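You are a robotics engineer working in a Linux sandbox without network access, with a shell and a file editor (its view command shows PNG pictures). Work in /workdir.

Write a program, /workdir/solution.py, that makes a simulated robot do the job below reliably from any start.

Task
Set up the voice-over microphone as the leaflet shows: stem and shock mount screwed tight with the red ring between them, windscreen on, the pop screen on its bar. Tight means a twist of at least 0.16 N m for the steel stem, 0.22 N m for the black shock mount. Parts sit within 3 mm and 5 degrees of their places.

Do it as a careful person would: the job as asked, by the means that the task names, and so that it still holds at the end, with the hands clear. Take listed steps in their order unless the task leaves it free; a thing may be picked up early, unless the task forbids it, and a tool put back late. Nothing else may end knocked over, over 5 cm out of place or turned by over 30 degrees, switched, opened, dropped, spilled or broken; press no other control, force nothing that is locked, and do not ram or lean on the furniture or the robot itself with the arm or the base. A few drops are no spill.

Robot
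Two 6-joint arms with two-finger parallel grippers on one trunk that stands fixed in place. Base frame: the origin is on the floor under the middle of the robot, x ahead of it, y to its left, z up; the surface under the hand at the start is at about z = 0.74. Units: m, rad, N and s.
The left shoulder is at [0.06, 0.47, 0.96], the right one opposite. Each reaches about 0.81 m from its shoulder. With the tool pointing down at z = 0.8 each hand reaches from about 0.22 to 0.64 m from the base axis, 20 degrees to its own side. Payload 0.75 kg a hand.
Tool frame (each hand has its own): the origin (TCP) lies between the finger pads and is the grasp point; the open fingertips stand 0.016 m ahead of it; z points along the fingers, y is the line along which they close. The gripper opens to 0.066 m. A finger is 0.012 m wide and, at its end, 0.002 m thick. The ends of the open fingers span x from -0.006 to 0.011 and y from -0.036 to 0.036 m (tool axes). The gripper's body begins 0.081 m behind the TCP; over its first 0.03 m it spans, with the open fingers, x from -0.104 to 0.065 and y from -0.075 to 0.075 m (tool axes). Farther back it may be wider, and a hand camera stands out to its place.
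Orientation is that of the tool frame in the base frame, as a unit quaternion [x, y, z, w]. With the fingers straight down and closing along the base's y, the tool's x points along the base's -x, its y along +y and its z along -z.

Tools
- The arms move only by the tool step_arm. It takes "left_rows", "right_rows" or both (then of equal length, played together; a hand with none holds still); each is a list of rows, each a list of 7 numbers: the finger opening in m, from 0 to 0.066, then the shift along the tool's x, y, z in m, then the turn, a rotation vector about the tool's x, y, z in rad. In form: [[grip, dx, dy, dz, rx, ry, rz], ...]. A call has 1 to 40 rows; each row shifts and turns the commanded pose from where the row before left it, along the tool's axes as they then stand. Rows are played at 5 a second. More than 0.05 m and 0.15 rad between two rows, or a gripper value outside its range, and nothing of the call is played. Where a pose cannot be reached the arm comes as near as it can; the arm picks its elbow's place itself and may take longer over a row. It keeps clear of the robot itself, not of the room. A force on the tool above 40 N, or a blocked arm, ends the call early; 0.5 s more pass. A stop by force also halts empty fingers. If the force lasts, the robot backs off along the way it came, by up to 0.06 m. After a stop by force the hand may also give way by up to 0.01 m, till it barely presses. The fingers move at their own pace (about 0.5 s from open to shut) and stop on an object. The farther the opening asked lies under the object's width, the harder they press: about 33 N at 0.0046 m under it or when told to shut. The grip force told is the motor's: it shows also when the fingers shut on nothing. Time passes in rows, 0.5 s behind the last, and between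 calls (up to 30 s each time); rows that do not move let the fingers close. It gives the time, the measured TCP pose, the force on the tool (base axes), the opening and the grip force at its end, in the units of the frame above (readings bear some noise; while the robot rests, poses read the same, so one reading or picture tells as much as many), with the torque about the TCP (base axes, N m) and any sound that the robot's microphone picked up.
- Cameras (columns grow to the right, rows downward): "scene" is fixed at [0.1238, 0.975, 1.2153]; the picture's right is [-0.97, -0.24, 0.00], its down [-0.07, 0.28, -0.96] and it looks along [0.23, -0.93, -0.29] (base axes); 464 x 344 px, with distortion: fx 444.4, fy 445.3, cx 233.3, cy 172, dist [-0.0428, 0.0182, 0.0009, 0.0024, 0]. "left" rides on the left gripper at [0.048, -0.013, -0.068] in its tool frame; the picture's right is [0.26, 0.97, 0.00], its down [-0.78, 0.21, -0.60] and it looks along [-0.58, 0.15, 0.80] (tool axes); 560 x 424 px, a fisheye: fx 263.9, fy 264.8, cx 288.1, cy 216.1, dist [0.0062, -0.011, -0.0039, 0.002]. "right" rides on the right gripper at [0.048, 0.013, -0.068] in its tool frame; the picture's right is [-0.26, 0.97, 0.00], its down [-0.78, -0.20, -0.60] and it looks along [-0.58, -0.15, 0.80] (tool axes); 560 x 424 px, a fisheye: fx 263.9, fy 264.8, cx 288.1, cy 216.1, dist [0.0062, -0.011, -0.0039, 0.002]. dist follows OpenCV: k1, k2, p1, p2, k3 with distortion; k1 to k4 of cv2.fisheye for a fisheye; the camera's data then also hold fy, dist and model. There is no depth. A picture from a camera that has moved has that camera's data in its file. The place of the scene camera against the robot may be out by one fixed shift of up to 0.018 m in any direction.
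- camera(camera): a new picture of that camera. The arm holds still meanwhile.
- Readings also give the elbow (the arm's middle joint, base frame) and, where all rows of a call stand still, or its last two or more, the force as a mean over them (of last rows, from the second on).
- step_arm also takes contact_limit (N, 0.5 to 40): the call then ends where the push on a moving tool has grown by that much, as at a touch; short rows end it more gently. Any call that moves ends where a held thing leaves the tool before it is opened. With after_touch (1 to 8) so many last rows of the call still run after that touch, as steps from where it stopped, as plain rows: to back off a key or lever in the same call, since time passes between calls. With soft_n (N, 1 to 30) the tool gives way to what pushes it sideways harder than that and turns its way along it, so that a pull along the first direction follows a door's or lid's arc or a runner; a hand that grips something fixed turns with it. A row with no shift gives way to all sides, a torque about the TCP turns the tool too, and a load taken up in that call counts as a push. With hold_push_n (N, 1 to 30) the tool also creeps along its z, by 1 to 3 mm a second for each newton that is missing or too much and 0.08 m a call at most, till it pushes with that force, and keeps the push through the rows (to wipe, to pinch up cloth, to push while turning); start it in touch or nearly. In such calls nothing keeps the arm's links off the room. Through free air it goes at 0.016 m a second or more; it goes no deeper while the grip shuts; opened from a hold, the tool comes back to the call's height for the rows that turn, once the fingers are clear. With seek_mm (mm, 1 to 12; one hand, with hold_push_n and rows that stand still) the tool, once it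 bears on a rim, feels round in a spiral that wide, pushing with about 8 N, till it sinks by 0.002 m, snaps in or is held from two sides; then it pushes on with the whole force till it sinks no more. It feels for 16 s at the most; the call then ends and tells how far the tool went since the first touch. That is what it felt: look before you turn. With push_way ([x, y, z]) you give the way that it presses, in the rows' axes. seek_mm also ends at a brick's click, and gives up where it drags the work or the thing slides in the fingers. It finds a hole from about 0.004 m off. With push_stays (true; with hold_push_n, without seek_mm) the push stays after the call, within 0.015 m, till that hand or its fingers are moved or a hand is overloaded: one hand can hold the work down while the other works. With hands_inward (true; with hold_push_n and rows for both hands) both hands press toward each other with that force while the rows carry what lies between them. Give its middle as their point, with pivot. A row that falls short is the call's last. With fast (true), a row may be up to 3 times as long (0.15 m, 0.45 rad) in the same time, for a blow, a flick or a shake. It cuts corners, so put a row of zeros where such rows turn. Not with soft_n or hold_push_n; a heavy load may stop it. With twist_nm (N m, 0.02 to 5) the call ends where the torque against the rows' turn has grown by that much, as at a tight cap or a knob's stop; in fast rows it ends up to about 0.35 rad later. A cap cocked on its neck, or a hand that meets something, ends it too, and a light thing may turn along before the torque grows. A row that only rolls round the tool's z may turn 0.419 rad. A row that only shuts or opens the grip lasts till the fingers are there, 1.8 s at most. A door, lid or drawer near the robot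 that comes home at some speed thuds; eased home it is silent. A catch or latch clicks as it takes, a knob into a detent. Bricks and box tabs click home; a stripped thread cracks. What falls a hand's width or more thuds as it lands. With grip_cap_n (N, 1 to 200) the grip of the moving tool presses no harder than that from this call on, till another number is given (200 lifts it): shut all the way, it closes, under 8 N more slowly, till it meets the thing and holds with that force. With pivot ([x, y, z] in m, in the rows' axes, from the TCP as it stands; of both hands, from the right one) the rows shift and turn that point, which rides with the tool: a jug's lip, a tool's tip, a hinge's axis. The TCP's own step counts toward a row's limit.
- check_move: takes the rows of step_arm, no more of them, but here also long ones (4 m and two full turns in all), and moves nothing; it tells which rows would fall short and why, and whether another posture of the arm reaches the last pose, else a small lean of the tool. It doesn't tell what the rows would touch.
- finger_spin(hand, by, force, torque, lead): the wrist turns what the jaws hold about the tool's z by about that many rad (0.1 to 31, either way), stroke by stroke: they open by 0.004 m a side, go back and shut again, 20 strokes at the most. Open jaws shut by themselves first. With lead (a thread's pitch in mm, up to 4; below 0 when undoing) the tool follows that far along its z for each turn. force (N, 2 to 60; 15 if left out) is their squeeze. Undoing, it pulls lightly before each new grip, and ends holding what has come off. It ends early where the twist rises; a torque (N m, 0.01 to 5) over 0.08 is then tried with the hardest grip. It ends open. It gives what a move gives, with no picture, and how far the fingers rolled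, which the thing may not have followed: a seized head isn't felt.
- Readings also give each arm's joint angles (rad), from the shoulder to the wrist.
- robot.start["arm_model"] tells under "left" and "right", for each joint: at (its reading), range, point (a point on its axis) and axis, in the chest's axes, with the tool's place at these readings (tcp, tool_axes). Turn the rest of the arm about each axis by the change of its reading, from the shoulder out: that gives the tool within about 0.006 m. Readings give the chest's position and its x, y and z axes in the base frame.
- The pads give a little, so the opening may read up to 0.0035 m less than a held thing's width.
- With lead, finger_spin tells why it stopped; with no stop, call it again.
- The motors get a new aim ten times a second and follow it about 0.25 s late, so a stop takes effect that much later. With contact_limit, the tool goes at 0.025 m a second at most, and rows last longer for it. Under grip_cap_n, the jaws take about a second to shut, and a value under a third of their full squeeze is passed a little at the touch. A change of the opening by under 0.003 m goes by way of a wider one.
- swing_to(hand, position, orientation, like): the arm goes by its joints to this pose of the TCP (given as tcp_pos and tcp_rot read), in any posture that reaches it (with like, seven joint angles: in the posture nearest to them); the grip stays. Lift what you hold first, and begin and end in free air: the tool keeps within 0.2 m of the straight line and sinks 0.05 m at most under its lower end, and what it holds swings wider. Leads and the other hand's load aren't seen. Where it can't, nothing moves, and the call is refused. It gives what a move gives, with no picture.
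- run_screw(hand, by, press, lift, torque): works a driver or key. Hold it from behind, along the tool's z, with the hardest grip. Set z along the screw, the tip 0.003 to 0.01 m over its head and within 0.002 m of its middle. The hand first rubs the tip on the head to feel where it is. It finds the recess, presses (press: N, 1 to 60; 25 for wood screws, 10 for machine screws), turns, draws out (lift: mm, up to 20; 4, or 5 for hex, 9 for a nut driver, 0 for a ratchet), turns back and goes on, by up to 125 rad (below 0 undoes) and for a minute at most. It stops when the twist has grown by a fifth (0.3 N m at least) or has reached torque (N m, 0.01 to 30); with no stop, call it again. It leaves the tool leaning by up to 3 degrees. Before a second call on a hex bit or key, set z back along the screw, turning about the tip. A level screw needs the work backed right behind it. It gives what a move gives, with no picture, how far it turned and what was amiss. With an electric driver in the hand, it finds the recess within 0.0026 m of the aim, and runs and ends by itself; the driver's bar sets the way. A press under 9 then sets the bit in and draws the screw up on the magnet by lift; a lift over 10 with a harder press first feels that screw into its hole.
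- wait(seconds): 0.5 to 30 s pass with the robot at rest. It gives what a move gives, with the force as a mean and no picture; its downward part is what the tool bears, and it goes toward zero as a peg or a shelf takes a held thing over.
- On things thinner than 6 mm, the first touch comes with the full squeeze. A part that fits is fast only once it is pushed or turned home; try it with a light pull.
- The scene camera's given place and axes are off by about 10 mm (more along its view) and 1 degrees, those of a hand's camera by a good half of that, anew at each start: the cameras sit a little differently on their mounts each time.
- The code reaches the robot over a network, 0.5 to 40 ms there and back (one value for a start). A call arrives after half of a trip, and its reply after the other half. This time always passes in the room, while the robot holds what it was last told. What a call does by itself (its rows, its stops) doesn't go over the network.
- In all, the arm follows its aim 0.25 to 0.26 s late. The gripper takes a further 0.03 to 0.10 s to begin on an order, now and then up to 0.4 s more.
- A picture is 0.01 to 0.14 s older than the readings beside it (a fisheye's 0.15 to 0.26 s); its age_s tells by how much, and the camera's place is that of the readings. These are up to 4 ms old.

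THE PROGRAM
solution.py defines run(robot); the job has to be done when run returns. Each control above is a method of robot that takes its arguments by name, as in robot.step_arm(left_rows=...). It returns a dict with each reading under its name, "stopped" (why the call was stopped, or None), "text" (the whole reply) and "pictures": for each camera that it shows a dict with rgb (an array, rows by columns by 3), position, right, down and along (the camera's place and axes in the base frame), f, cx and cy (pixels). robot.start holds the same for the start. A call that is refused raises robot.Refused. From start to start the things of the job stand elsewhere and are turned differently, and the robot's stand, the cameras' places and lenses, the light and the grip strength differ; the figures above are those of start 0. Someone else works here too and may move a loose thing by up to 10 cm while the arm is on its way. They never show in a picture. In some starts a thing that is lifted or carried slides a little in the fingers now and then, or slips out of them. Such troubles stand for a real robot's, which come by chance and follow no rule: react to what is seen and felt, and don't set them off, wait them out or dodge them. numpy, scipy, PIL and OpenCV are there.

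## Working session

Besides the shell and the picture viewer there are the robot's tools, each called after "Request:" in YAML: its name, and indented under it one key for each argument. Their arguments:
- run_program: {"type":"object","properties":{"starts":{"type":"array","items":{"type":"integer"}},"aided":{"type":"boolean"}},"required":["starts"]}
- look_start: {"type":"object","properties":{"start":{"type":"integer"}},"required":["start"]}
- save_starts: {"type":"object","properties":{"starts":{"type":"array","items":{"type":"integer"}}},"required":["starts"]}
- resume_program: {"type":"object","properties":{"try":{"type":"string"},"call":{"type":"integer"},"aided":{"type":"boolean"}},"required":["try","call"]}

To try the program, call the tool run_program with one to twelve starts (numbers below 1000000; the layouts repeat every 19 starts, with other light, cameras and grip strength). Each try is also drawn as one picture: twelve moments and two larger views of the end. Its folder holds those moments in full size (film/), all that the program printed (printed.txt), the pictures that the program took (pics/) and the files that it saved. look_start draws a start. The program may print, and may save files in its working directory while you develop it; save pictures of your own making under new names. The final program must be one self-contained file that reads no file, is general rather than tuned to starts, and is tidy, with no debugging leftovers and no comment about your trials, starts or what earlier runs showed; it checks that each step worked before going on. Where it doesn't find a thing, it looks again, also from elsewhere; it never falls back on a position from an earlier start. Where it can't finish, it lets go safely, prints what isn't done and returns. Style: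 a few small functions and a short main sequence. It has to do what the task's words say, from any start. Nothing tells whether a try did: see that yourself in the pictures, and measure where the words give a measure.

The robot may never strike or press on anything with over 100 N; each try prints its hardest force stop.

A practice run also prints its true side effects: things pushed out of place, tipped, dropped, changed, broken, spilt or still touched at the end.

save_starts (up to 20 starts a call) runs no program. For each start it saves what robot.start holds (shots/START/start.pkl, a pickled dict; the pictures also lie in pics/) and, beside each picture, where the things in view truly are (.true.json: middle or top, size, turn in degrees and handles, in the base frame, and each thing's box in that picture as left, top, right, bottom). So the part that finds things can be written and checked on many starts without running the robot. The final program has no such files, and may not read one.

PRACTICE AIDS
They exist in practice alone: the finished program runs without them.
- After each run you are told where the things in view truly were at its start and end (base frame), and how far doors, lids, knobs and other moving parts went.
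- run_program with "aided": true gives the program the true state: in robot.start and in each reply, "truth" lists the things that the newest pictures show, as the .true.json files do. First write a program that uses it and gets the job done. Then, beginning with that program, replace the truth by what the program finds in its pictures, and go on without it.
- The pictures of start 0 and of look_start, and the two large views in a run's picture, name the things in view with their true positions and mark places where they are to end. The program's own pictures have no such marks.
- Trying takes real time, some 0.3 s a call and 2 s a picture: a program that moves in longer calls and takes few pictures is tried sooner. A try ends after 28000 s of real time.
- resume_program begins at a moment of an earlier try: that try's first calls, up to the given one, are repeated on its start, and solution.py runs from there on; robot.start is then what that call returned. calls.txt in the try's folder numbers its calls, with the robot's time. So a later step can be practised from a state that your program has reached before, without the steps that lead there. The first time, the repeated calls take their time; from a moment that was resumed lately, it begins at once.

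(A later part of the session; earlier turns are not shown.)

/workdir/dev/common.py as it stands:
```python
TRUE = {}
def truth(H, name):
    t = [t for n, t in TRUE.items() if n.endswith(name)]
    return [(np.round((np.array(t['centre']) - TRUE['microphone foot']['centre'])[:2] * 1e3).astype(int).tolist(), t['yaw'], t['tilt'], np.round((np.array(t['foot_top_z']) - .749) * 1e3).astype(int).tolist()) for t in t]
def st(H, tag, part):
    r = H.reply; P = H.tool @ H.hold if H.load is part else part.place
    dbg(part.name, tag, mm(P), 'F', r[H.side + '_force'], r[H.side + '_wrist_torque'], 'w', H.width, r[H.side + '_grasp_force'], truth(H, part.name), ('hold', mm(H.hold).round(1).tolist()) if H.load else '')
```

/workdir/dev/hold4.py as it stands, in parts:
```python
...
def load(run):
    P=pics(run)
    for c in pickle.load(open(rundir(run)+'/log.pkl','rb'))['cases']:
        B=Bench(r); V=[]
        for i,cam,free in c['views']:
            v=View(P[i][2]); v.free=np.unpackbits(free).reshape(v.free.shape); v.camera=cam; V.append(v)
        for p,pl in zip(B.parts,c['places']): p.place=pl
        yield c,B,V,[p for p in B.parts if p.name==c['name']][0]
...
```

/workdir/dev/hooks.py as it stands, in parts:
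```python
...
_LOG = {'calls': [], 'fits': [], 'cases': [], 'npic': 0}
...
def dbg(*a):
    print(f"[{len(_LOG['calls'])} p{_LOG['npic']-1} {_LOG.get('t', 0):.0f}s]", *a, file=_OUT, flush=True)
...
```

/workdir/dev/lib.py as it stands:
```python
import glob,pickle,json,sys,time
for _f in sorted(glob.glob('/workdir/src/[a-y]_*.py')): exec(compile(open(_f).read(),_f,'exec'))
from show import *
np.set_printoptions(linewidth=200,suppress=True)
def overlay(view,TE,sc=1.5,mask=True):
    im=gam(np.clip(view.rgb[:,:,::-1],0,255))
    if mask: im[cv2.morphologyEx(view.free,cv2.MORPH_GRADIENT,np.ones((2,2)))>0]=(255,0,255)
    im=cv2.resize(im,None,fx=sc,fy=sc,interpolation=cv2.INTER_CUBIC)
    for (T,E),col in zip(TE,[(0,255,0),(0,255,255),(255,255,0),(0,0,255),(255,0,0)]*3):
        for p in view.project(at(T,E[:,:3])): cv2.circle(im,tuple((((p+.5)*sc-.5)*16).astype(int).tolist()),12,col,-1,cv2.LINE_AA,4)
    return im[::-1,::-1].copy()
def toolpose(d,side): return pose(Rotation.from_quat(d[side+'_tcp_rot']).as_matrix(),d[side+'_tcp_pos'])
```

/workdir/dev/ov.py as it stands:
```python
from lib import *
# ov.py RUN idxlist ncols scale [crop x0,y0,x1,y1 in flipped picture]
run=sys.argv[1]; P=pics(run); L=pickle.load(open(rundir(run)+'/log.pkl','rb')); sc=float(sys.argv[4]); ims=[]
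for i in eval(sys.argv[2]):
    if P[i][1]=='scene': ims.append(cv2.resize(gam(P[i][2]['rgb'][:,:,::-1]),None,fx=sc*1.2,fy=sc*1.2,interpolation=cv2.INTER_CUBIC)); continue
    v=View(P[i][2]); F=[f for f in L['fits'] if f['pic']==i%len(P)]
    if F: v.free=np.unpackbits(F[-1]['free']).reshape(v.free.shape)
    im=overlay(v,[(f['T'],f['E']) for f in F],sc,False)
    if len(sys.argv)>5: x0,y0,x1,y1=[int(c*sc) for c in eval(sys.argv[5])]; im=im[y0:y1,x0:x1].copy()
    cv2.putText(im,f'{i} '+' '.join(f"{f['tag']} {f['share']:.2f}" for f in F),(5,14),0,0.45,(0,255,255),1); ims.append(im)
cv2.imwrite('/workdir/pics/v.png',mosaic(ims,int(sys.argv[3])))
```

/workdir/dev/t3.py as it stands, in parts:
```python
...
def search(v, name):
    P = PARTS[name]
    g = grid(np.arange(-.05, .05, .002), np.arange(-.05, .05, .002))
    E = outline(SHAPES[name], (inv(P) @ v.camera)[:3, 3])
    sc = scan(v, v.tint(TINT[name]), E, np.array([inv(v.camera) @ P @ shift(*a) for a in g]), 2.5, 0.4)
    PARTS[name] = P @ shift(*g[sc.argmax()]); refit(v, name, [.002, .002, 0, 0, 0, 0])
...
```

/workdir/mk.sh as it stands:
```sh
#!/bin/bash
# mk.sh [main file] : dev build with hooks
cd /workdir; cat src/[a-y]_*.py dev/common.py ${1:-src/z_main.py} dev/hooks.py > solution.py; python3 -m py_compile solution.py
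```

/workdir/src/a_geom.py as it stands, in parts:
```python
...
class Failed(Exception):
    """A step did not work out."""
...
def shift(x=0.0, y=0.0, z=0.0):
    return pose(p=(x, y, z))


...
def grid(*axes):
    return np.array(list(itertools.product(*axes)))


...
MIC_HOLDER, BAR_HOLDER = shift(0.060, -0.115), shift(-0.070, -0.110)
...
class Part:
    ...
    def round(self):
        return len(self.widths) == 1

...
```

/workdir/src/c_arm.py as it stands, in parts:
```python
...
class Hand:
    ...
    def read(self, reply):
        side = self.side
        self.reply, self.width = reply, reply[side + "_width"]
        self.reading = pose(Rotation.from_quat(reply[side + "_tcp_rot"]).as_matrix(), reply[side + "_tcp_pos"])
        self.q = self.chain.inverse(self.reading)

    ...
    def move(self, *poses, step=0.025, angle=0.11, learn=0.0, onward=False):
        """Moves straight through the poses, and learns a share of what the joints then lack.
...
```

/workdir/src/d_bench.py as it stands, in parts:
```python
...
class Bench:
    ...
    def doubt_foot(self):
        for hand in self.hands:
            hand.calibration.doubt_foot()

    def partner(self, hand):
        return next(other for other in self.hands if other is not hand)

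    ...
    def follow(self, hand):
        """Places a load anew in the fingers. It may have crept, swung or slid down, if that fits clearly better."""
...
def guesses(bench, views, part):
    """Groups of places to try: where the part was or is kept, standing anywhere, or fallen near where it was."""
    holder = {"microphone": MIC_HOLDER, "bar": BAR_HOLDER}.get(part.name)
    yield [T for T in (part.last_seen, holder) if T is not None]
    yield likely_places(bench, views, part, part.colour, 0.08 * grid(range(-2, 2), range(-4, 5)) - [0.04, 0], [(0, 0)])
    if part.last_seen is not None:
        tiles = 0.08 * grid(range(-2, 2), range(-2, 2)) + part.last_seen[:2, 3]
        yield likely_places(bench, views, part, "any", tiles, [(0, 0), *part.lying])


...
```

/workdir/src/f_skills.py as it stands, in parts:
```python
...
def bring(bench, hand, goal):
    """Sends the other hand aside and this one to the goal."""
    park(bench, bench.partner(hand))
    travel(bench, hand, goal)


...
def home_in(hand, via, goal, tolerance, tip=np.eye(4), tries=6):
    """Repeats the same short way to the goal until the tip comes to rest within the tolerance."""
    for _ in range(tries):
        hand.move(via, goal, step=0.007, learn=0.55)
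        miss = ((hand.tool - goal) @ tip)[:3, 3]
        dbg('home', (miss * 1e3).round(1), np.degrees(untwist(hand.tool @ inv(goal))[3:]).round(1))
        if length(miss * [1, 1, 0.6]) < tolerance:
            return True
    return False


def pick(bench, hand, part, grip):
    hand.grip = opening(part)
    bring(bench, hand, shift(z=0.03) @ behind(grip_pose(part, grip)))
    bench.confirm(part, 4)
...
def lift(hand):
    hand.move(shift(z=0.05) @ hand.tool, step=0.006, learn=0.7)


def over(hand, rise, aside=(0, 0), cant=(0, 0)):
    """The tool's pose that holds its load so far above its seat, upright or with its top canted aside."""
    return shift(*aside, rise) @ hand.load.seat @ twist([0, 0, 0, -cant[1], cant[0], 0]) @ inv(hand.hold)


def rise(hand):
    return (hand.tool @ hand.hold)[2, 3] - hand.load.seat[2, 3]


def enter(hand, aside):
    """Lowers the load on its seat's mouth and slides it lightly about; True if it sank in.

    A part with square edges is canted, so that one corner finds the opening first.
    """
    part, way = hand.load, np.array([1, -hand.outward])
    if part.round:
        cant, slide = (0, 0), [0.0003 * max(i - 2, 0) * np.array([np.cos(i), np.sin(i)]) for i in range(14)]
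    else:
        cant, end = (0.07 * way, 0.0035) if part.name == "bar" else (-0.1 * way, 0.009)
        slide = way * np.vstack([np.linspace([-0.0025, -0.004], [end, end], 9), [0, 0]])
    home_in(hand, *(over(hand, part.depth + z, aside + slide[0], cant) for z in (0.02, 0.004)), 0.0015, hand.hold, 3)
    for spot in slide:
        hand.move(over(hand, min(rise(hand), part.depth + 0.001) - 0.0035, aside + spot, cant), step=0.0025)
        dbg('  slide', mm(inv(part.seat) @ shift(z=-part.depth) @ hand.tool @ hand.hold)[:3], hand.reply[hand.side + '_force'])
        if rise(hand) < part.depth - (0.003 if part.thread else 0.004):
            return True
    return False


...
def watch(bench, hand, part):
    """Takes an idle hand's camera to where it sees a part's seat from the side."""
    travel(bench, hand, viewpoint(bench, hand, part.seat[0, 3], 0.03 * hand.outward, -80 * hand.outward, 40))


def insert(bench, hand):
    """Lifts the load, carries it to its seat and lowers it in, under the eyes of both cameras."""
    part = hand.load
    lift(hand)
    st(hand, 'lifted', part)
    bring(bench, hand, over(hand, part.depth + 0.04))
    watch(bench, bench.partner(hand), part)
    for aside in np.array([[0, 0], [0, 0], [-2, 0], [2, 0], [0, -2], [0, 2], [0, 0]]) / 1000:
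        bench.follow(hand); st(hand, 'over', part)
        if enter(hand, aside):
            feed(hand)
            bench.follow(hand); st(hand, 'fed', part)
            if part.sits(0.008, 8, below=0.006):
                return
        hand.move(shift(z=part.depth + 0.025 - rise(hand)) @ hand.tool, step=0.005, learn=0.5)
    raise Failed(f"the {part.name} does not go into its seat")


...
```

```bash
cd /workdir; awk -F'[][ ]' '($2>=430&&$2<=453)||($2>=535&&$2<=557)' runs/031_start371/dbg.txt | grep -v "fit fit" | sed -E "s/ F \[.*\] w / w /; s/\('hold.*//; s/ +/ /g" | cut -c1-110; cd dev; python3 ov.py 31_371 "[58,59,78,79]" 2 1.1
```

```text
[430 p56 510s] fit correct: share 0.93 n 364 m 1.39 |u| 0.6 d [ 0.3 -0.4 -0.2 -0.3 0.2 0.9]
[430 p56 510s] fit correct: share 0.97 n 213 m 1.51 |u| 1.2 d [ 0.1 0.1 0.4 -0.4 -0. 0.2]
[432 p57 511s] fit correct: share 0.90 n 59 m 1.42 |u| 2.0 d [ 0.1 1.6 0.7 2. -0.7 0.3]
[432 p57 511s] fit correct: share 1.00 n 99 m 1.66 |u| 0.9 d [ 0.1 0.1 -0.2 -0.6 0. -2. ]
[432 p57 511s] shock mount over [ 28.89 -7.81 139.08 -0.06 1.08 -0.23] w 0.054 23.5 [([31, -7], -75.0, 2, [137
[433 p57 514s] home [-0.2 2.8 0.6] [ 0.1 -0.2 0.1]
[434 p57 516s] home [-0.2 0.1 1.5] [ 0.2 -0.3 -0. ]
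[435 p57 517s] slide [0.63 1.25 1.33] [-1.4, -0.6, 5.3]
[436 p57 518s] slide [0.58 1.41 1.24] [-10.2, -6.3, 3.9]
[437 p57 519s] slide [0.49 1.13 1.26] [-5.2, -3.2, 3.4]
[438 p57 520s] slide [0.54 1.28 1.15] [2.9, 1.3, 5.7]
[439 p57 521s] slide [0.64 1.28 1.15] [-0.5, 1.3, 4.5]
[440 p57 522s] slide [0.38 1.13 1.17] [-3.8, -1.9, 3.9]
[441 p57 523s] slide [1.34 1.92 1.11] [-8.6, -6.9, 2.1]
[442 p57 524s] slide [2.83 1.55 1.06] [0.6, 0.9, 5.7]
[443 p57 525s] slide [3.03 2.01 0.83] [5.6, 3.1, 5.8]
[444 p57 526s] slide [1.22 1.97 0.91] [12.3, 7.8, -4.4]
[445 p57 527s] slide [-1.96 0.47 0.89] [8.8, 6.1, -3.6]
[446 p57 528s] slide [-1.07 0.74 0.54] [-8.8, -5.0, 4.9]
[447 p57 529s] slide [ 1.01 1.81 -0.6 ] [-10.8, -5.9, 1.7]
[448 p57 530s] slide [ 1.79 2.89 -1.59] [-10.7, -6.0, 3.3]
[451 p58 533s] fit correct: share 0.95 n 364 m 1.40 |u| 1.6 d [-0.3 0.1 -0.4 0.5 0.4 -1. ]
[451 p58 533s] fit correct: share 0.98 n 213 m 1.55 |u| 0.7 d [ 0. 0. 0.2 -0.1 0.1 -0.3]
[453 p59 534s] fit correct: share 0.91 n 47 m 1.43 |u| 0.7 d [ 0.3 0.1 0.1 0.4 -0.6 0.3]
[453 p59 534s] fit correct: share 1.00 n 84 m 1.66 |u| 0.6 d [-0.1 -0.1 0.2 0.1 0.3 0.3]
[453 p59 534s] FAILED the shock mount is not seen as it should lie in the fingers
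[535 p76 675s] fit correct: share 0.97 n 364 m 1.42 |u| 1.1 d [ 0.2 -0. -0.8 0.8 0.1 0.3]
[535 p76 675s] fit correct: share 0.98 n 216 m 1.54 |u| 0.8 d [-0. 0.2 0.3 0.1 0.2 -0.3]
[537 p77 676s] fit correct: share 0.89 n 45 m 1.40 |u| 1.1 d [ 0.2 0.7 0.3 1.1 -0.7 0.1]
[537 p77 676s] fit correct: share 1.00 n 100 m 1.66 |u| 0.7 d [-0. -0.1 -0. -1.1 0.3 -0.4]
[537 p77 676s] shock mount over [ 30.22 -2.86 142.42 -0.35 0.47 0.11] w 0.0547 23.9 [([31, -2], -59.0, 0, [141
[538 p77 679s] home [0.4 1.3 0.6] [ 0. -0.1 0.3]
[539 p77 681s] slide [0.35 2.46 0.99] [3.4, 2.8, 6.5]
[540 p77 682s] slide [0.54 2.63 0.87] [4.0, 3.5, 6.7]
[541 p77 682s] slide [0.53 2.12 0.67] [1.0, 1.1, 4.5]
[542 p77 683s] slide [0.7 2.27 0.56] [6.8, 5.0, 7.1]
[543 p77 684s] slide [0.68 2.29 0.56] [6.0, 4.2, 5.1]
[544 p77 685s] slide [0.36 1.76 0.47] [-3.2, -0.8, 4.9]
[545 p77 686s] slide [0.16 1.4 0.59] [-10.6, -6.3, 2.5]
[546 p77 687s] slide [1.09 1.94 0.6 ] [-11.2, -6.4, 2.0]
[547 p77 688s] slide [1.88 3.23 0.15] [5.2, 2.8, 3.3]
[548 p77 689s] slide [-0.24 1.04 0.27] [13.9, 7.8, -3.8]
[549 p77 690s] slide [-1.15 -1.07 -0.22] [7.5, 5.2, 0.9]
[550 p77 691s] slide [-0.73 -2.25 -2.65] [-10.3, -5.4, 1.2]
[551 p77 692s] slide [ 0.7 0.38 -4.45] [-12.0, -8.2, 1.8]
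[552 p77 693s] feed [1.3 1.08 3.61] [-1.6, -0.9, 5.2]
[553 p77 694s] feed [1.43 1.73 3.09] [-5.5, -2.7, 6.4]
[555 p78 695s] fit correct: share 0.98 n 346 m 1.44 |u| 1.5 d [ 0.4 -0.2 -0.1 -0.2 -0.3 0.5]
[555 p78 695s] fit correct: share 0.97 n 197 m 1.53 |u| 0.9 d [ 0. 0.1 0.2 -0.2 0.1 0.5]
[557 p79 696s] fit correct: share 0.90 n 91 m 1.54 |u| 1.3 d [ 0.3 -0.5 0.5 -0.6 -0.2 -0.7]
[557 p79 696s] fit correct: share 1.00 n 78 m 1.63 |u| 0.7 d [-0. 0. -0. -0.6 0.5 -0.3]
[557 p79 696s] shock mount fed [31.81 2.91 98.66 2.89 -2.74 -0.04] w 0.0535 20.5 [([30, 0], -60.0, 0, [96, 138
```

View /workdir/pics/v.png

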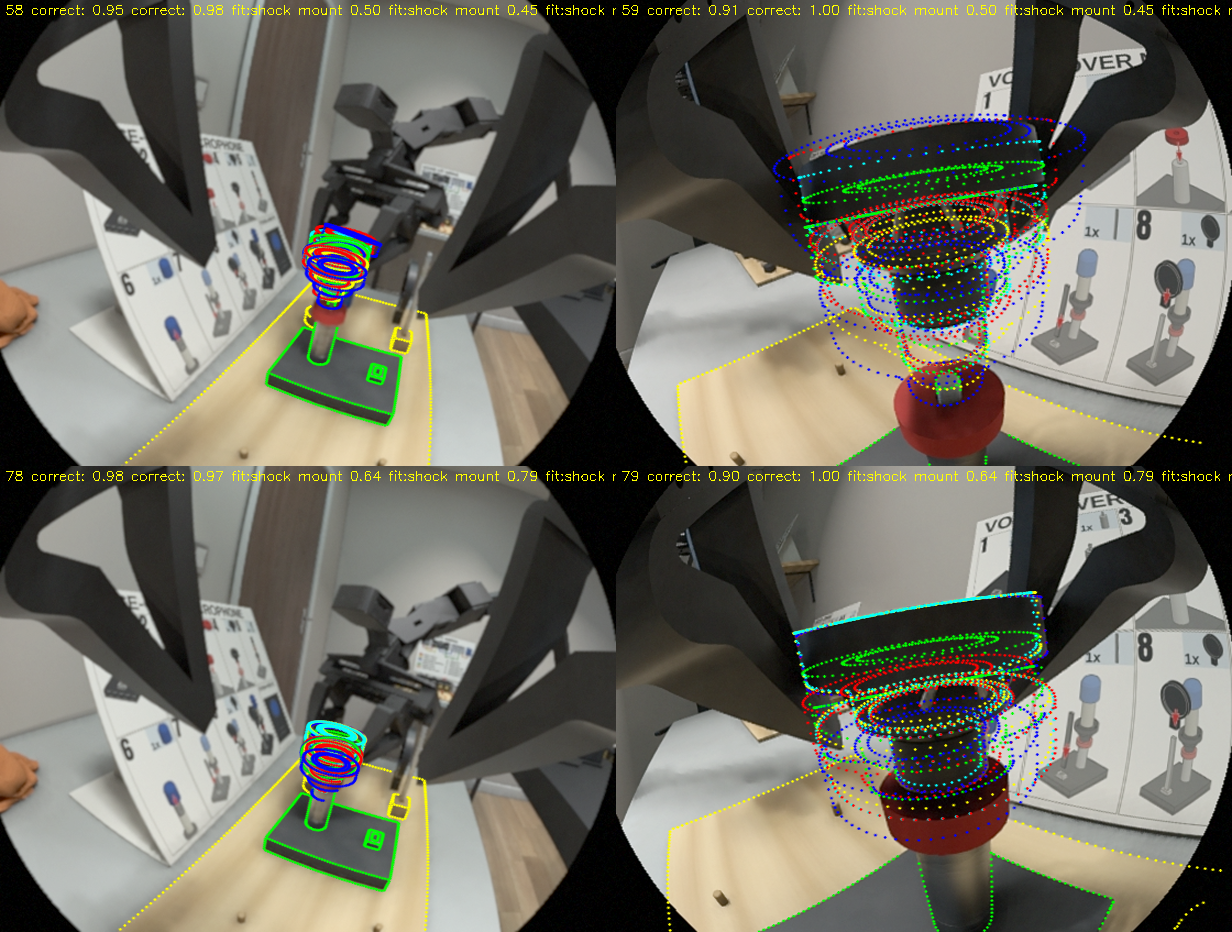

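```bash
cd /workdir; cat > dev/sl2.py <<'E'
import glob,re,sys,numpy as np,collections
R=collections.defaultdict(list)
for d in sorted(sum([glob.glob(f'/workdir/runs/{int(a):03d}_*') for a in sys.argv[1:]],[])):
    cur=None
    for l in open(d+'/dbg.txt'):
        if m:=re.search(r"\] plan ([a-z ]+) [\d.]+ (\w+)",l): side=m[2]; cur=None
        if m:=re.search(r"\] ([a-z ]+) over ",l): cur=dict(name=m[1],side=side,S=[],H=None,run=d[-3:]); R[m[1]].append(cur)
        elif 'fit' in l or 'FAILED' in l: cur=None
        if cur and (m:=re.search(r"home \[([^\]]*)\]",l)) and not cur['S']: cur['H']=np.array(m[1].split(),float)
        if cur and (m:=re.search(r"slide \[([^\]]*)\]",l)): cur['S'].append(np.array(m[1].split(),float))
np.set_printoptions(precision=1,suppress=True)
for k,v in R.items():
    v=[c for c in v if c['S']]
    print(k,[len(c['S']) for c in v])
    if k in('bar','pop screen'): continue
    f=lambda c,p:(np.array([[.707,.707],[.707,-.707]])@(p[:2]*[1,1 if c['side']=='right' else -1]))
    for nm,sel in (('at once',[c for c in v if len(c['S'])<=2]),('blocked',[c for c in v if len(c['S'])>2])):
        if sel:
            A=np.array([f(c,c['S'][0]) for c in sel]); H=np.array([f(c,c['H']) for c in sel])
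            print('   ',nm,len(sel),'home(rad,tan)',H.mean(0),H.std(0),'first slide',A.mean(0),A.std(0), 'steps2-5',np.mean([f(c,p) for c in sel for p in c['S'][1:5]] or [[0,0]],0))
E
python3 dev/sl2.py 25 28 30 31
```

```text
stem [6, 2, 2, 2, 1, 2, 2, 1, 1, 2, 2, 2, 2, 2, 2, 6, 11, 2, 2, 12, 6, 1, 4]
    at once 17 home(rad,tan) [-0.1  0.1] [0.6 0.7] first slide [-0.1 -0.1] [0.4 0.4] steps2-5 [-0.   0.1]
    blocked 6 home(rad,tan) [-0.3 -0.4] [1.1 0.5] first slide [ 1.3 -0.3] [0.9 0.9] steps2-5 [ 1.8 -0.1]
ring [1, 3, 2, 2, 2, 1, 2, 2, 1, 2, 1, 2, 2, 3, 2, 2, 2, 2, 3, 2, 2, 2, 2]
    at once 20 home(rad,tan) [-0. -0.] [0.6 0.6] first slide [-0.2 -0.1] [0.6 0.5] steps2-5 [-0.1 -0. ]
    blocked 3 home(rad,tan) [ 0.6 -1. ] [0.3 0.4] first slide [0.6 0. ] [0.6 0.3] steps2-5 [0.1 0.5]
shock mount [4, 1, 2, 2, 1, 1, 1, 2, 1, 2, 1, 2, 1, 2, 2, 12, 3, 1, 4, 11, 2, 2, 14, 13]
    at once 17 home(rad,tan) [-0.1  0.3] [0.5 0.5] first slide [-0.1  0.1] [0.6 0.5] steps2-5 [-0.2 -0.1]
    blocked 7 home(rad,tan) [-0.1 -0.2] [1.2 0.6] first slide [ 1.3 -0.3] [0.8 0.8] steps2-5 [ 1.3 -0.5]
microphone [3, 3, 1, 2, 2, 2, 2, 1, 2, 2, 2, 2, 2, 2, 2, 2, 2, 2, 2, 2, 2, 2, 7, 2, 2]
    at once 22 home(rad,tan) [0. 0.] [0.6 0.6] first slide [-0.   0.2] [0.5 0.4] steps2-5 [-0.   0.1]
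    blocked 3 home(rad,tan) [ 0.4 -0.6] [0.3 0.5] first slide [0.1 0.2] [0.7 0.6] steps2-5 [0.6 0.4]
windscreen [3, 2, 2, 2, 2, 2, 2, 2, 2, 2, 2, 2, 1, 2, 2, 1, 2, 3, 2, 1, 2, 2, 2]
    at once 21 home(rad,tan) [-0.1  0.1] [0.6 0.7] first slide [0.  0.2] [0.4 0.7] steps2-5 [0.2 0.1]
    blocked 2 home(rad,tan) [ 0.2 -0.1] [0.  0.2] first slide [ 0.3 -0.1] [0.1 0.5] steps2-5 [-0.4 -0.2]
bar [5, 4, 3, 5, 2, 6, 4, 5, 4, 6, 4, 4, 3, 5, 3, 3, 10, 4, 4, 4, 4, 5, 4, 4, 6]
pop screen [8, 9, 8, 7, 6, 6, 7, 7, 5, 6, 7, 6, 8, 6, 6, 7, 6, 6, 6, 7, 7, 7, 6, 6]
```

```bash
cd /workdir; python3 - <<'E'
def sub(p,a,b):
    s=open(p).read(); assert s.count(a)==1,(p,a,s.count(a)); open(p,'w').write(s.replace(a,b))
f='src/f_skills.py'
sub(f,'''    for spot in slide:
        hand.move(over(hand, min(rise(hand), part.depth + 0.001) - 0.0035, aside + spot, cant), step=0.0025)
''','''    drift = np.zeros(2)
    for spot in aside + slide:
        hand.move(over(hand, min(rise(hand), part.depth + 0.001) - 0.0035, spot - drift, cant), step=0.0025)
''')
sub(f,'''            return True
    return False


def feed''','''            return True
        if part.round:
            drift = np.clip(drift + GAIN * ((part.place - part.seat)[:2, 3] - spot), -0.002, 0.002)
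    return False


def feed''')
sub(f,'''    A part with square edges is canted, so that one corner finds the opening first.
''','''    A round part goes in a spiral, steered against the drift of the arm as it bears.
    A part with square edges is canted, so that one corner finds the opening first.
''')
E
cat > dev/t10.py <<'E'
GAIN = 0.5
_insert0 = insert
def insert(bench, hand):
    global GAIN
    part = hand.load
    if not part.thread: return _insert0(bench, hand)
    lift(hand); bring(bench, hand, over(hand, part.depth + 0.04)); watch(bench, bench.partner(hand), part)
    for k in range(14):
        GAIN = (0.0, 0.5)[k % 2]; a = (k // 2) * 2 * np.pi / 7
        bench.follow(hand); n = len(_LOG['calls'])
        ok = enter(hand, 0.0011 * np.array([np.cos(a), np.sin(a)]))
        dbg('TRIAL', part.name, GAIN, k // 2, ok)
        hand.move(shift(z=part.depth + 0.025 - rise(hand)) @ hand.tool, step=0.005, learn=0.5)
    GAIN = 0.5
    if part.name != 'stem': raise KeyboardInterrupt
    _insert0(bench, hand)
E
cat src/z_main.py >> dev/t10.py; cat >> dev/t10.py <<'E'
_r1 = run
def run(robot):
    try: _r1(robot)
    except KeyboardInterrupt: pass
E
./mk.sh dev/t10.py
```

```text
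(no output)
```

Request:
run_program:
  starts: [371,300,307]
  aided: true

```text
start 371: the program ran to its end; ended at 1531 s after 1197 calls; force stops 0; side effects: mic cradle is still touched; picture: runs/032_start371/film.png
truly, at the start (base frame, m): red damper ring middle [0.445, 0.11, 0.755], turned -90.0 degrees; silver microphone middle [0.575, -0.195, 0.814], turned -90.0 degrees; blue windscreen middle [0.565, -0.275, 0.778], turned -90.0 degrees; flat steel bar middle [0.445, -0.19, 0.824], turned -90.0 degrees; round pop screen middle [0.455, -0.265, 0.806], turned -90.0 degrees; steel stem middle [0.445, 0.03, 0.789], turned -90.0 degrees; black shock mount middle [0.56, 0.07, 0.77], turned -90.0 degrees; silver sleeve middle [0.595, 0.55, 0.792], turned -90.0 degrees; microphone foot middle [0.515, -0.08, 0.764], turned -90.0 degrees; silver sleeve middle [0.595, 0.495, 0.792], turned -90.0 degrees; drive chassis middle [0.628, 0.74, 0.817], turned -90.0 degrees; microphone parts board middle [0.515, -0.08, 0.755], turned -90.0 degrees; silver sleeve middle [0.66, 0.55, 0.792], turned -90.0 degrees; silver sleeve middle [0.66, 0.495, 0.792], turned -90.0 degrees; black thumb nut middle [0.595, 0.435, 0.757], turned -90.0 degrees; microphone leaflet middle [0.762, -0.15, 0.873], turned -86.0 degrees
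truly, at the end (base frame, m): red damper ring middle [0.547, -0.103, 0.835], turned -112.0 degrees; silver microphone middle [0.575, -0.195, 0.814], turned -90.0 degrees; blue windscreen middle [0.565, -0.275, 0.778], turned -90.0 degrees; flat steel bar middle [0.445, -0.19, 0.824], turned -90.0 degrees; round pop screen middle [0.455, -0.265, 0.806], turned -90.0 degrees; steel stem middle [0.547, -0.103, 0.81], turned 83.0 degrees; black shock mount middle [0.545, -0.101, 0.896], turned 109.0 degrees; microphone foot middle [0.518, -0.097, 0.764], turned -101.0 degrees; microphone parts board middle [0.515, -0.08, 0.755], turned -90.0 degrees; microphone leaflet middle [0.762, -0.15, 0.873], turned -86.0 degrees; black thumb nut middle [0.595, 0.435, 0.757], turned -90.0 degrees; black thumb nut middle [0.655, 0.435, 0.757], turned -90.0 degrees; black thumb nut middle [0.715, 0.435, 0.757], turned -90.0 degrees; silver sleeve middle [0.595, 0.495, 0.792], turned -90.0 degrees; silver sleeve middle [0.66, 0.495, 0.792], turned -90.0 degrees; black thumb nut middle [0.775, 0.435, 0.757], turned -90.0 degrees
The stem is fitted.
The ring is fitted.
Trouble: the shock mount is no longer where it was.
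Trouble: the shock mount is not seen as it should lie in the fingers.
Trouble: the shock mount is not seen as it should lie in the fingers.
Trouble: the shock mount is not seen as it should lie in the fingers.
Trouble: the shock mount has slipped out of the fingers.

start 300: the program ran to its end; ended at 1730 s after 1279 calls; force stops 0; side effects: mic cradle is still touched; picture: runs/032_start300/film.png
truly, at the start (base frame, m): red damper ring middle [0.295, 0.21, 0.755], turned -90.0 degrees; silver microphone middle [0.425, -0.095, 0.814], turned -90.0 degrees; blue windscreen middle [0.418, -0.166, 0.778], turned -117.0 degrees; flat steel bar middle [0.295, -0.09, 0.824], turned -90.0 degrees; round pop screen middle [0.305, -0.165, 0.806], turned -90.0 degrees; steel stem middle [0.296, 0.146, 0.789], turned 22.0 degrees; black shock mount middle [0.41, 0.17, 0.77], turned -90.0 degrees; microphone foot middle [0.365, 0.02, 0.764], turned -90.0 degrees; microphone parts board middle [0.365, 0.02, 0.755], turned -90.0 degrees; microphone leaflet middle [0.639, -0.03, 0.873], turned -87.0 degrees
truly, at the end (base frame, m): red damper ring middle [0.416, 0.033, 0.835], turned -74.0 degrees; silver microphone middle [0.425, -0.095, 0.814], turned -90.0 degrees; blue windscreen middle [0.418, -0.166, 0.778], turned -117.0 degrees; flat steel bar middle [0.295, -0.09, 0.824], turned -90.0 degrees; round pop screen middle [0.305, -0.165, 0.806], turned -90.0 degrees; steel stem middle [0.415, 0.033, 0.81], turned -145.0 degrees; black shock mount middle [0.418, 0.027, 0.893], turned 89.0 degrees; microphone foot middle [0.386, 0.026, 0.764], turned -78.0 degrees; microphone parts board middle [0.365, 0.02, 0.755], turned -90.0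 degrees; microphone leaflet middle [0.639, -0.03, 0.873], turned -87.0 degrees
Trouble: the stem does not go into its seat.
The stem is fitted.
Trouble: the ring is no longer where it was.
The ring is fitted.
Trouble: the shock mount is not seen as it should lie in the fingers.

start 307: the program ran to its end; ended at 1041 s after 700 calls; force stops 3, the hardest at 40 N; side effects: none; picture: runs/032_start307/film.png
truly, at the start (base frame, m): red damper ring middle [0.34, 0.139, 0.755], turned 19.0 degrees; silver microphone middle [0.475, -0.145, 0.814], turned -90.0 degrees; blue windscreen middle [0.465, -0.225, 0.778], turned -90.0 degrees; flat steel bar middle [0.345, -0.14, 0.824], turned -90.0 degrees; round pop screen middle [0.355, -0.215, 0.806], turned -90.0 degrees; steel stem middle [0.345, 0.08, 0.789], turned -90.0 degrees; black shock mount middle [0.471, 0.108, 0.77], turned 6.0 degrees; microphone foot middle [0.415, -0.03, 0.764], turned -90.0 degrees; microphone parts board middle [0.415, -0.03, 0.755], turned -90.0 degrees; microphone leaflet middle [0.657, -0.077, 0.873], turned -90.0 degrees
truly, at the end (base frame, m): red damper ring middle [0.458, 0.001, 0.835], turned 22.0 degrees; silver microphone middle [0.475, -0.145, 0.814], turned -90.0 degrees; blue windscreen middle [0.465, -0.225, 0.778], turned -90.0 degrees; flat steel bar middle [0.345, -0.14, 0.824], turned -90.0 degrees; round pop screen middle [0.355, -0.215, 0.806], turned -90.0 degrees; steel stem middle [0.459, 0.001, 0.81], turned 95.0 degrees; black shock mount middle [0.459, 0.001, 0.866], turned 33.0 degrees; black thumb nut middle [0.675, 0.485, 0.757], turned -90.0 degrees
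The stem is fitted.
The ring is fitted.
Trouble: the left arm has stopped: stopped in row 4 (left hand): the force on the tool passed its limit at 40 N (the readings are from after the stop); the commanded pose is now the measured one.
Trouble: the shock mount is not found.
Trouble: the shock mount is not found.
Trouble: the shock mount is not found.
Trouble: the shock mount is not found.
Trouble: the shock mount is not found.
Giving up: the shock mount could not be fitted.
Not done: shock mount, microphone, windscreen, bar, pop screen.
```

```bash
cd /workdir; cat > dev/tr.sh <<'E'
for d in /workdir/runs/$1*; do echo ${d: -3}; awk '/ slide /{n++} /fit correct/{n=0} /FAILED/{print} /TRIAL/{k=$5" "$(NF-2); s[k]=s[k]" "n ($NF=="True"?"":"!")} END{for(k in s) print k": "s[k]}' $d/dbg.txt | sort; done
E
bash dev/tr.sh 032
```

```text
300
[351 p70 595s] FAILED the stem does not go into its seat
[821 p127 1137s] FAILED the ring is no longer where it was
[946 p158 1311s] FAILED the shock mount is not seen as it should lie in the fingers
shock 0.0:  3 2 1 11 11 14! 14! 14! 14! 14!
shock 0.5:  1 3 10 10 14! 14! 14! 14! 14!
stem 0.0:  4 2 5 12 14! 1 2 11 2 2 7 14! 14! 10
stem 0.5:  2 1 1 10 12 1 1 2 1 2 2 14! 2 2
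307
[574 p82 674s] FAILED the left arm has stopped: stopped in row 4 (left hand): the force on the tool passed its limit at 40 N (the readings are from after the stop); the commanded pose is now the measured one
[599 p88 722s] FAILED the shock mount is not found
[623 p94 793s] FAILED the shock mount is not found
[647 p100 863s] FAILED the shock mount is not found
[671 p106 933s] FAILED the shock mount is not found
[695 p112 1004s] FAILED the shock mount is not found
shock 0.0:  14! 3
shock 0.5:  9
stem 0.0:  4 14! 1 14! 3 2 4
stem 0.5:  2 1 2 2 2 2 4
371
[1007 p148 1266s] FAILED the shock mount has slipped out of the fingers
[547 p79 613s] FAILED the shock mount is no longer where it was
[733 p105 853s] FAILED the shock mount is not seen as it should lie in the fingers
[877 p126 1037s] FAILED the shock mount is not seen as it should lie in the fingers
[956 p139 1182s] FAILED the shock mount is not seen as it should lie in the fingers
shock 0.0:  12 14! 14! 14! 14! 14! 6 13 8 1 2 1 6
shock 0.5:  12 14! 14! 11 14! 2 5 2 1 13 1 4
stem 0.0:  2 6 14! 2 3 3 2
stem 0.5:  5 3 7 2 3 2 3
```

```bash
cd /workdir; for s in 307 371 300; do echo == $s; awk '/plan shock/{f=1} f&&/ slide /{sub(/.* slide /,""); gsub(/[][,]/," "); l=l sprintf("(%.1f %.1f %.1f)",$1,$2,$3)} f&&/fit correct/{l=""} f&&/TRIAL/{print $(NF-2),$(NF-1),$NF,l; if(++n>=6) exit}' runs/032_start$s/dbg.txt; done; python3 - <<'E'
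import pickle
for s in (307,371,300):
    L=pickle.load(open(f'/workdir/runs/032_start{s}/log.pkl','rb'))
    print(s,[(c['foot'][0][1],c['truth'][0][0],c['truth'][0][2],((c['tool']@c['hold'])[:2,3]*1e3).round().tolist()) for c in L['cases'] if c['name']=='shock mount'][:8])
E
```

```text
== 307
0.0 0 False (3.1 -0.6 0.8)(3.4 -1.1 0.6)(1.9 -0.7 0.6)(1.8 -0.6 0.5)(2.9 -1.8 0.3)(2.9 -1.9 0.4)(2.7 -1.8 0.4)(2.6 -1.5 0.4)(2.4 0.4 0.6)(2.3 0.7 0.6)(2.7 -0.1 0.4)(2.7 -3.4 0.5)(3.5 -4.4 0.3)(3.4 -1.0 0.5)
0.5 0 True (2.2 -0.5 0.5)(2.4 -0.8 0.4)(2.3 -0.8 0.4)(0.1 1.6 0.6)(1.0 0.8 0.5)(1.9 -1.2 0.6)(2.3 -2.6 0.3)(0.1 0.2 -0.3)(-1.1 1.7 -3.0)
0.0 1 True (0.3 -0.9 0.0)(0.6 -1.7 -0.2)(-0.5 0.4 -4.5)
== 371
0.0 0 True (1.9 1.4 0.6)(1.9 1.6 0.6)(2.0 1.6 0.6)(2.0 1.7 0.6)(2.2 1.9 0.6)(2.6 2.4 0.5)(2.6 2.5 0.6)(2.5 2.0 0.6)(2.5 2.1 0.7)(1.3 1.4 0.6)(0.1 -0.3 -1.1)(0.0 -1.2 -3.9)
0.5 0 True (0.2 2.2 0.8)(0.5 2.4 0.8)(0.4 2.4 0.7)(0.4 2.4 0.8)(0.4 2.3 0.7)(0.1 2.0 0.9)(4.3 0.8 1.1)(5.0 0.4 0.7)(1.9 -0.3 0.7)(0.9 -0.4 0.9)(-0.9 -1.6 -0.2)(-0.1 -2.6 -3.9)
0.0 1 False (1.0 3.2 0.6)(1.1 3.2 0.4)(1.2 2.9 0.7)(1.5 2.8 0.5)(1.4 2.8 0.5)(1.4 2.8 0.5)(1.3 2.4 0.5)(2.0 2.5 0.7)(2.9 3.3 0.2)(0.3 2.1 0.6)(-0.8 1.1 0.7)(-0.6 0.9 0.5)(1.9 2.0 0.5)(4.1 3.4 0.5)
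0.5 1 False (0.2 1.8 1.3)(0.7 2.2 1.3)(0.8 2.1 1.2)(0.7 2.0 1.3)(0.8 2.1 1.2)(0.6 1.9 1.2)(0.7 1.3 1.2)(1.6 1.4 1.5)(2.3 2.1 0.9)(-0.9 0.1 1.2)(-1.3 -0.6 1.1)(-1.3 -0.7 1.3)(2.0 -0.1 1.1)(4.6 1.1 0.8)
0.0 2 False (0.0 1.8 1.9)(0.4 2.4 1.9)(1.4 2.8 1.6)(1.6 3.0 1.4)(1.7 3.1 1.4)(1.6 2.9 1.4)(1.6 3.0 1.5)(1.8 3.1 1.4)(2.2 3.8 1.3)(1.7 3.3 1.6)(-0.6 2.2 2.0)(-0.7 1.8 1.8)(2.0 3.1 1.7)(4.5 3.8 1.5)
0.5 2 False (1.5 3.7 3.9)(2.3 4.0 3.4)(-0.1 1.6 4.6)(-0.2 1.3 4.5)(-0.3 1.0 4.4)(0.1 1.5 4.4)(-0.0 1.2 4.4)(1.8 2.5 3.4)(2.7 3.2 3.0)(-0.9 1.2 4.1)(-0.4 1.6 3.7)(-0.8 1.3 3.7)(0.7 2.0 3.5)(2.5 1.9 3.0)
== 300
0.0 0 True (1.4 -0.3 -0.4)(1.3 -1.0 -1.0)(1.0 -0.4 -4.0)
0.5 0 True (0.3 -0.1 -3.1)
0.0 1 True (-0.1 0.7 -2.8)(-0.1 0.3 -4.7)
0.5 1 True (1.3 -0.2 -0.7)(0.9 0.2 -3.0)(0.6 2.1 -7.6)
0.0 2 True (-0.6 1.5 -3.6)
0.0 0 True (0.9 -0.5 0.3)(1.0 -0.7 0.4)(2.3 -1.4 0.4)(2.3 -1.4 0.4)(2.3 -1.6 0.4)(2.1 -1.5 0.4)(2.5 -2.1 0.2)(2.4 -1.9 0.3)(2.0 -0.1 0.4)(0.6 1.8 0.4)(-0.8 -0.3 -3.3)
307 [(-91.0, [31, -4], 1, [30.0, -1.0]), (-91.0, [35, -1], 1, [34.0, -1.0]), (-90.0, [30, 1], 2, [29.0, 2.0]), (-86.0, [26, 2], 2, [31.0, 4.0])]
371 [(-94.0, [31, -6], 0, [31.0, -5.0]), (-95.0, [32, -1], 1, [31.0, -0.0]), (-96.0, [30, -2], 1, [30.0, -3.0]), (-96.0, [35, 4], 2, [36.0, 3.0]), (-96.0, [36, 1], 3, [35.0, -1.0]), (-96.0, [36, 6], 7, [35.0, 4.0]), (-96.0, [36, 4], 15, [34.0, 2.0]), (-96.0, [31, -6], 1, [31.0, -5.0])]
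300 [(-84.0, [30, 1], 0, [29.0, -2.0]), (-84.0, [31, 4], 3, [31.0, 0.0]), (-84.0, [30, 3], 1, [30.0, -0.0]), (-80.0, [22, 5], 4, [29.0, 8.0]), (-80.0, [9, 12], 10, [30.0, 2.0]), (-80.0, [8, 13], 1, [29.0, 2.0]), (-80.0, [30, 5], 0, [31.0, -2.0]), (-79.0, [30, 4], 1, [30.0, -0.0])]
```

```bash
cd /workdir; python3 - <<'E'
def sub(p,a,b):
    s=open(p).read(); assert s.count(a)==1,(p,a,s.count(a)); open(p,'w').write(s.replace(a,b))
f='src/f_skills.py'
sub(f,"GAIN * ","0.5 * ")
sub(f,"for i in range(14)]","for i in range(9)]")
sub(f,'''    for aside in np.array([[0, 0], [0, 0], [-2, 0], [2, 0], [0, -2], [0, 2], [0, 0]]) / 1000:
''','''    for aside in np.vstack([np.zeros((3, 2)), grid((-0.001, 0.001), (-0.001, 0.001)), np.zeros((2, 2))]):
''')
sub(f,'''step=0.005, learn=0.5)
    raise Failed(f"the {part.name} does not go''','''step=0.005, learn=0.5)
        bench.doubt_foot()
    raise Failed(f"the {part.name} does not go''')
f='src/d_bench.py'
sub(f,'''where the part was or is kept, standing anywhere, or fallen near where it was."""
    holder = {"microphone": MIC_HOLDER, "bar": BAR_HOLDER}.get(part.name)
    yield [T for T in (part.last_seen, holder) if T is not None]
''','''where the part was or belongs, standing anywhere, or fallen near where it was."""
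    holder = {"microphone": [MIC_HOLDER], "bar": [BAR_HOLDER]}.get(part.name, [])
    yield holder if part.last_seen is None else [part.last_seen, *holder, shift(z=part.thread) @ part.seat]
''')
E
sed -n '/^def locate/,/^    return found/p' src/d_bench.py; cat dev/srch3.py
```

```text
def locate(bench, views, part):
    """A part's place in the views, level or propped on something. None if it is not seen."""
    best, found = 0.6, None
    for places in guesses(bench, views, part):
        for guess, propped in itertools.product(places, (0, 1)):
            fit = bench.fit(views, part, guess, [5, 5, 8 * propped, 100 * propped, 100 * propped, 100])
            share = fit.share * fit.count / (fit.count + 15) - 0.06 * propped
            dbg('match', part.name, round(share, 2), mm(fit.place), fit.count)
            if share > best:
                best, found = share, fit.place
            if best > 0.88 and lean(found) < 20:
                break
        if best > 0.78:
            break
    return found
from lib import *
import lib,re
log=[]; lib.dbg=lambda *a: log.append(a); lib.mm=lambda T: T
r=type('R',(),{})(); r.start=pickle.load(open('../shots/1/start.pkl','rb'))
home={'stem':(-.07,.11),'ring':(-.07,.19),'shock mount':(.045,.15),'microphone':(.06,-.115),'windscreen':(.05,-.195),'bar':(-.07,-.11),'pop screen':(-.06,-.185)}
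def job(a):
    run,which=a.split(':'); P=pics(run); L=pickle.load(open(rundir(run)+'/log.pkl','rb'))
    found=[re.match(r"\[\d+ p(\d+) .*found ([a-z ]+) .*(\[\(.*)",l) for l in open(rundir(run)+'/dbg.txt') if '] found' in l]
    k=sorted({int(m[1]) for m in found})[int(which)]; tr={m[2]:eval(m[3])[0] for m in found if int(m[1])==k}; views=[]
    for i in range(k-5,k+1):
        v=View(P[i][2]); F=[f for f in L['fits'] if f['pic']==i and f['tag'].startswith('correct') and f['share']>.55]
        v.free=np.unpackbits(F[-1]['free']).reshape(v.free.shape); v.camera=inv(F[-1]['T']); views.append(v)
    B=Bench(r); out=[]
    for part in B.parts:
        if part.name not in tr: part.place=part.seat
        elif which!='0': part.last_seen=shift(*home[part.name],0.05)
    for part in B.parts[::-1]:
        if part.name not in tr: continue
        log.clear(); t0=time.time(); part.place=T=locate(B,views,part); t=tr[part.name]; c=np.r_[t[0],np.mean(t[3])]
        err=lambda T:length((T@part.middle)[:3,3]*1e3-c)
        good=[(i,l[2]) for i,l in enumerate(log) if err(l[3])<6 and abs(lean(l[3])-t[2])<8]
        res='NONE' if T is None else f"e{err(T):.0f} t{lean(T):.0f}/{t[2]}"+(f" yaw{np.degrees(np.arctan2(T[1,2],T[0,2])):.0f}" if t[2]>20 else '')
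        if T is None or err(T)>3 or t[2]>1 or len(log)>36: out.append(f"{part.name[:4]} {res} good{max([g[1] for g in good],default=0)}#{good[0][0] if good else '-'} top{sorted([float(l[2]) for l in log])[::-1][:5]} {time.time()-t0:.0f}s")
    return a+' '+'\n      '.join(out)
from multiprocessing import Pool
with Pool(2) as p:
    for o in p.imap(job,sys.argv[1:]): print(o)
```

```bash
cd /workdir/dev; sed -e 's/^        if T is None or err(T)>3.*$/        out.append(f"{part.name[:4]} {res} seat {[float(l[2]) for l in log[:6] if length((l[3]-part.seat)[:3,3])<.025]}")/' -e "s/'\\\\n      '.join/' | '.join/" srch3.py > srch5.py; python3 srch5.py 30_300:1 30_300:2 32_300:1 32_300:2 31_352:1 32_307:1 31_304:1
```

```text
30_300:1 pop  e2 t0/0 seat [0.2, 0.19] | bar e2 t0/0 seat [0.21, 0.23] | wind e3 t0/0 seat [0.44]
30_300:2 pop  e2 t4/4 seat [0.48, 0.84]
32_300:1 pop  e3 t0/0 seat [0.19, 0.18] | bar e3 t0/0 seat [] | wind e3 t0/0 seat [0.26, 0.34] | micr e3 t0/0 seat [] | shoc e3 t0/0 seat [0.26, 0.2] | ring e3 t0/0 seat [0.23, 0.2] | stem e4 t0/0 seat [0.19, 0.16]
32_300:2 pop  e10 t0/0 seat [0.21, 0.24] | bar e10 t0/0 seat [0.23, 0.23] | wind e10 t0/0 seat [0.44, 0.25] | micr e10 t0/0 seat [] | shoc e10 t0/0 seat [0.27, 0.23] | ring e10 t0/0 seat [0.31, 0.39]
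31_352:1 pop  e0 t0/0 seat [0.29, 0.25] | bar e0 t0/0 seat [] | wind e0 t0/0 seat [0.29, 0.38] | micr e0 t0/0 seat [] | shoc e0 t0/0 seat [0.31, 0.26]
32_307:1 pop  NONE seat [0.12, 0.1] | bar NONE seat [0.18, 0.22] | wind e61 t1/0 seat [0.27, 0.26] | micr e27 t0/0 seat [0.36, 0.32] | shoc NONE seat [0.44, 0.39]
31_304:1 pop  e2 t0/0 seat [0.28, 0.27] | bar e2 t2/2 seat [0.55, 0.81]
```

```bash
cd /workdir; ./mk.sh; mkdir -p keep/src33; cp src/*.py keep/src33/
```

```text
(no output)
```

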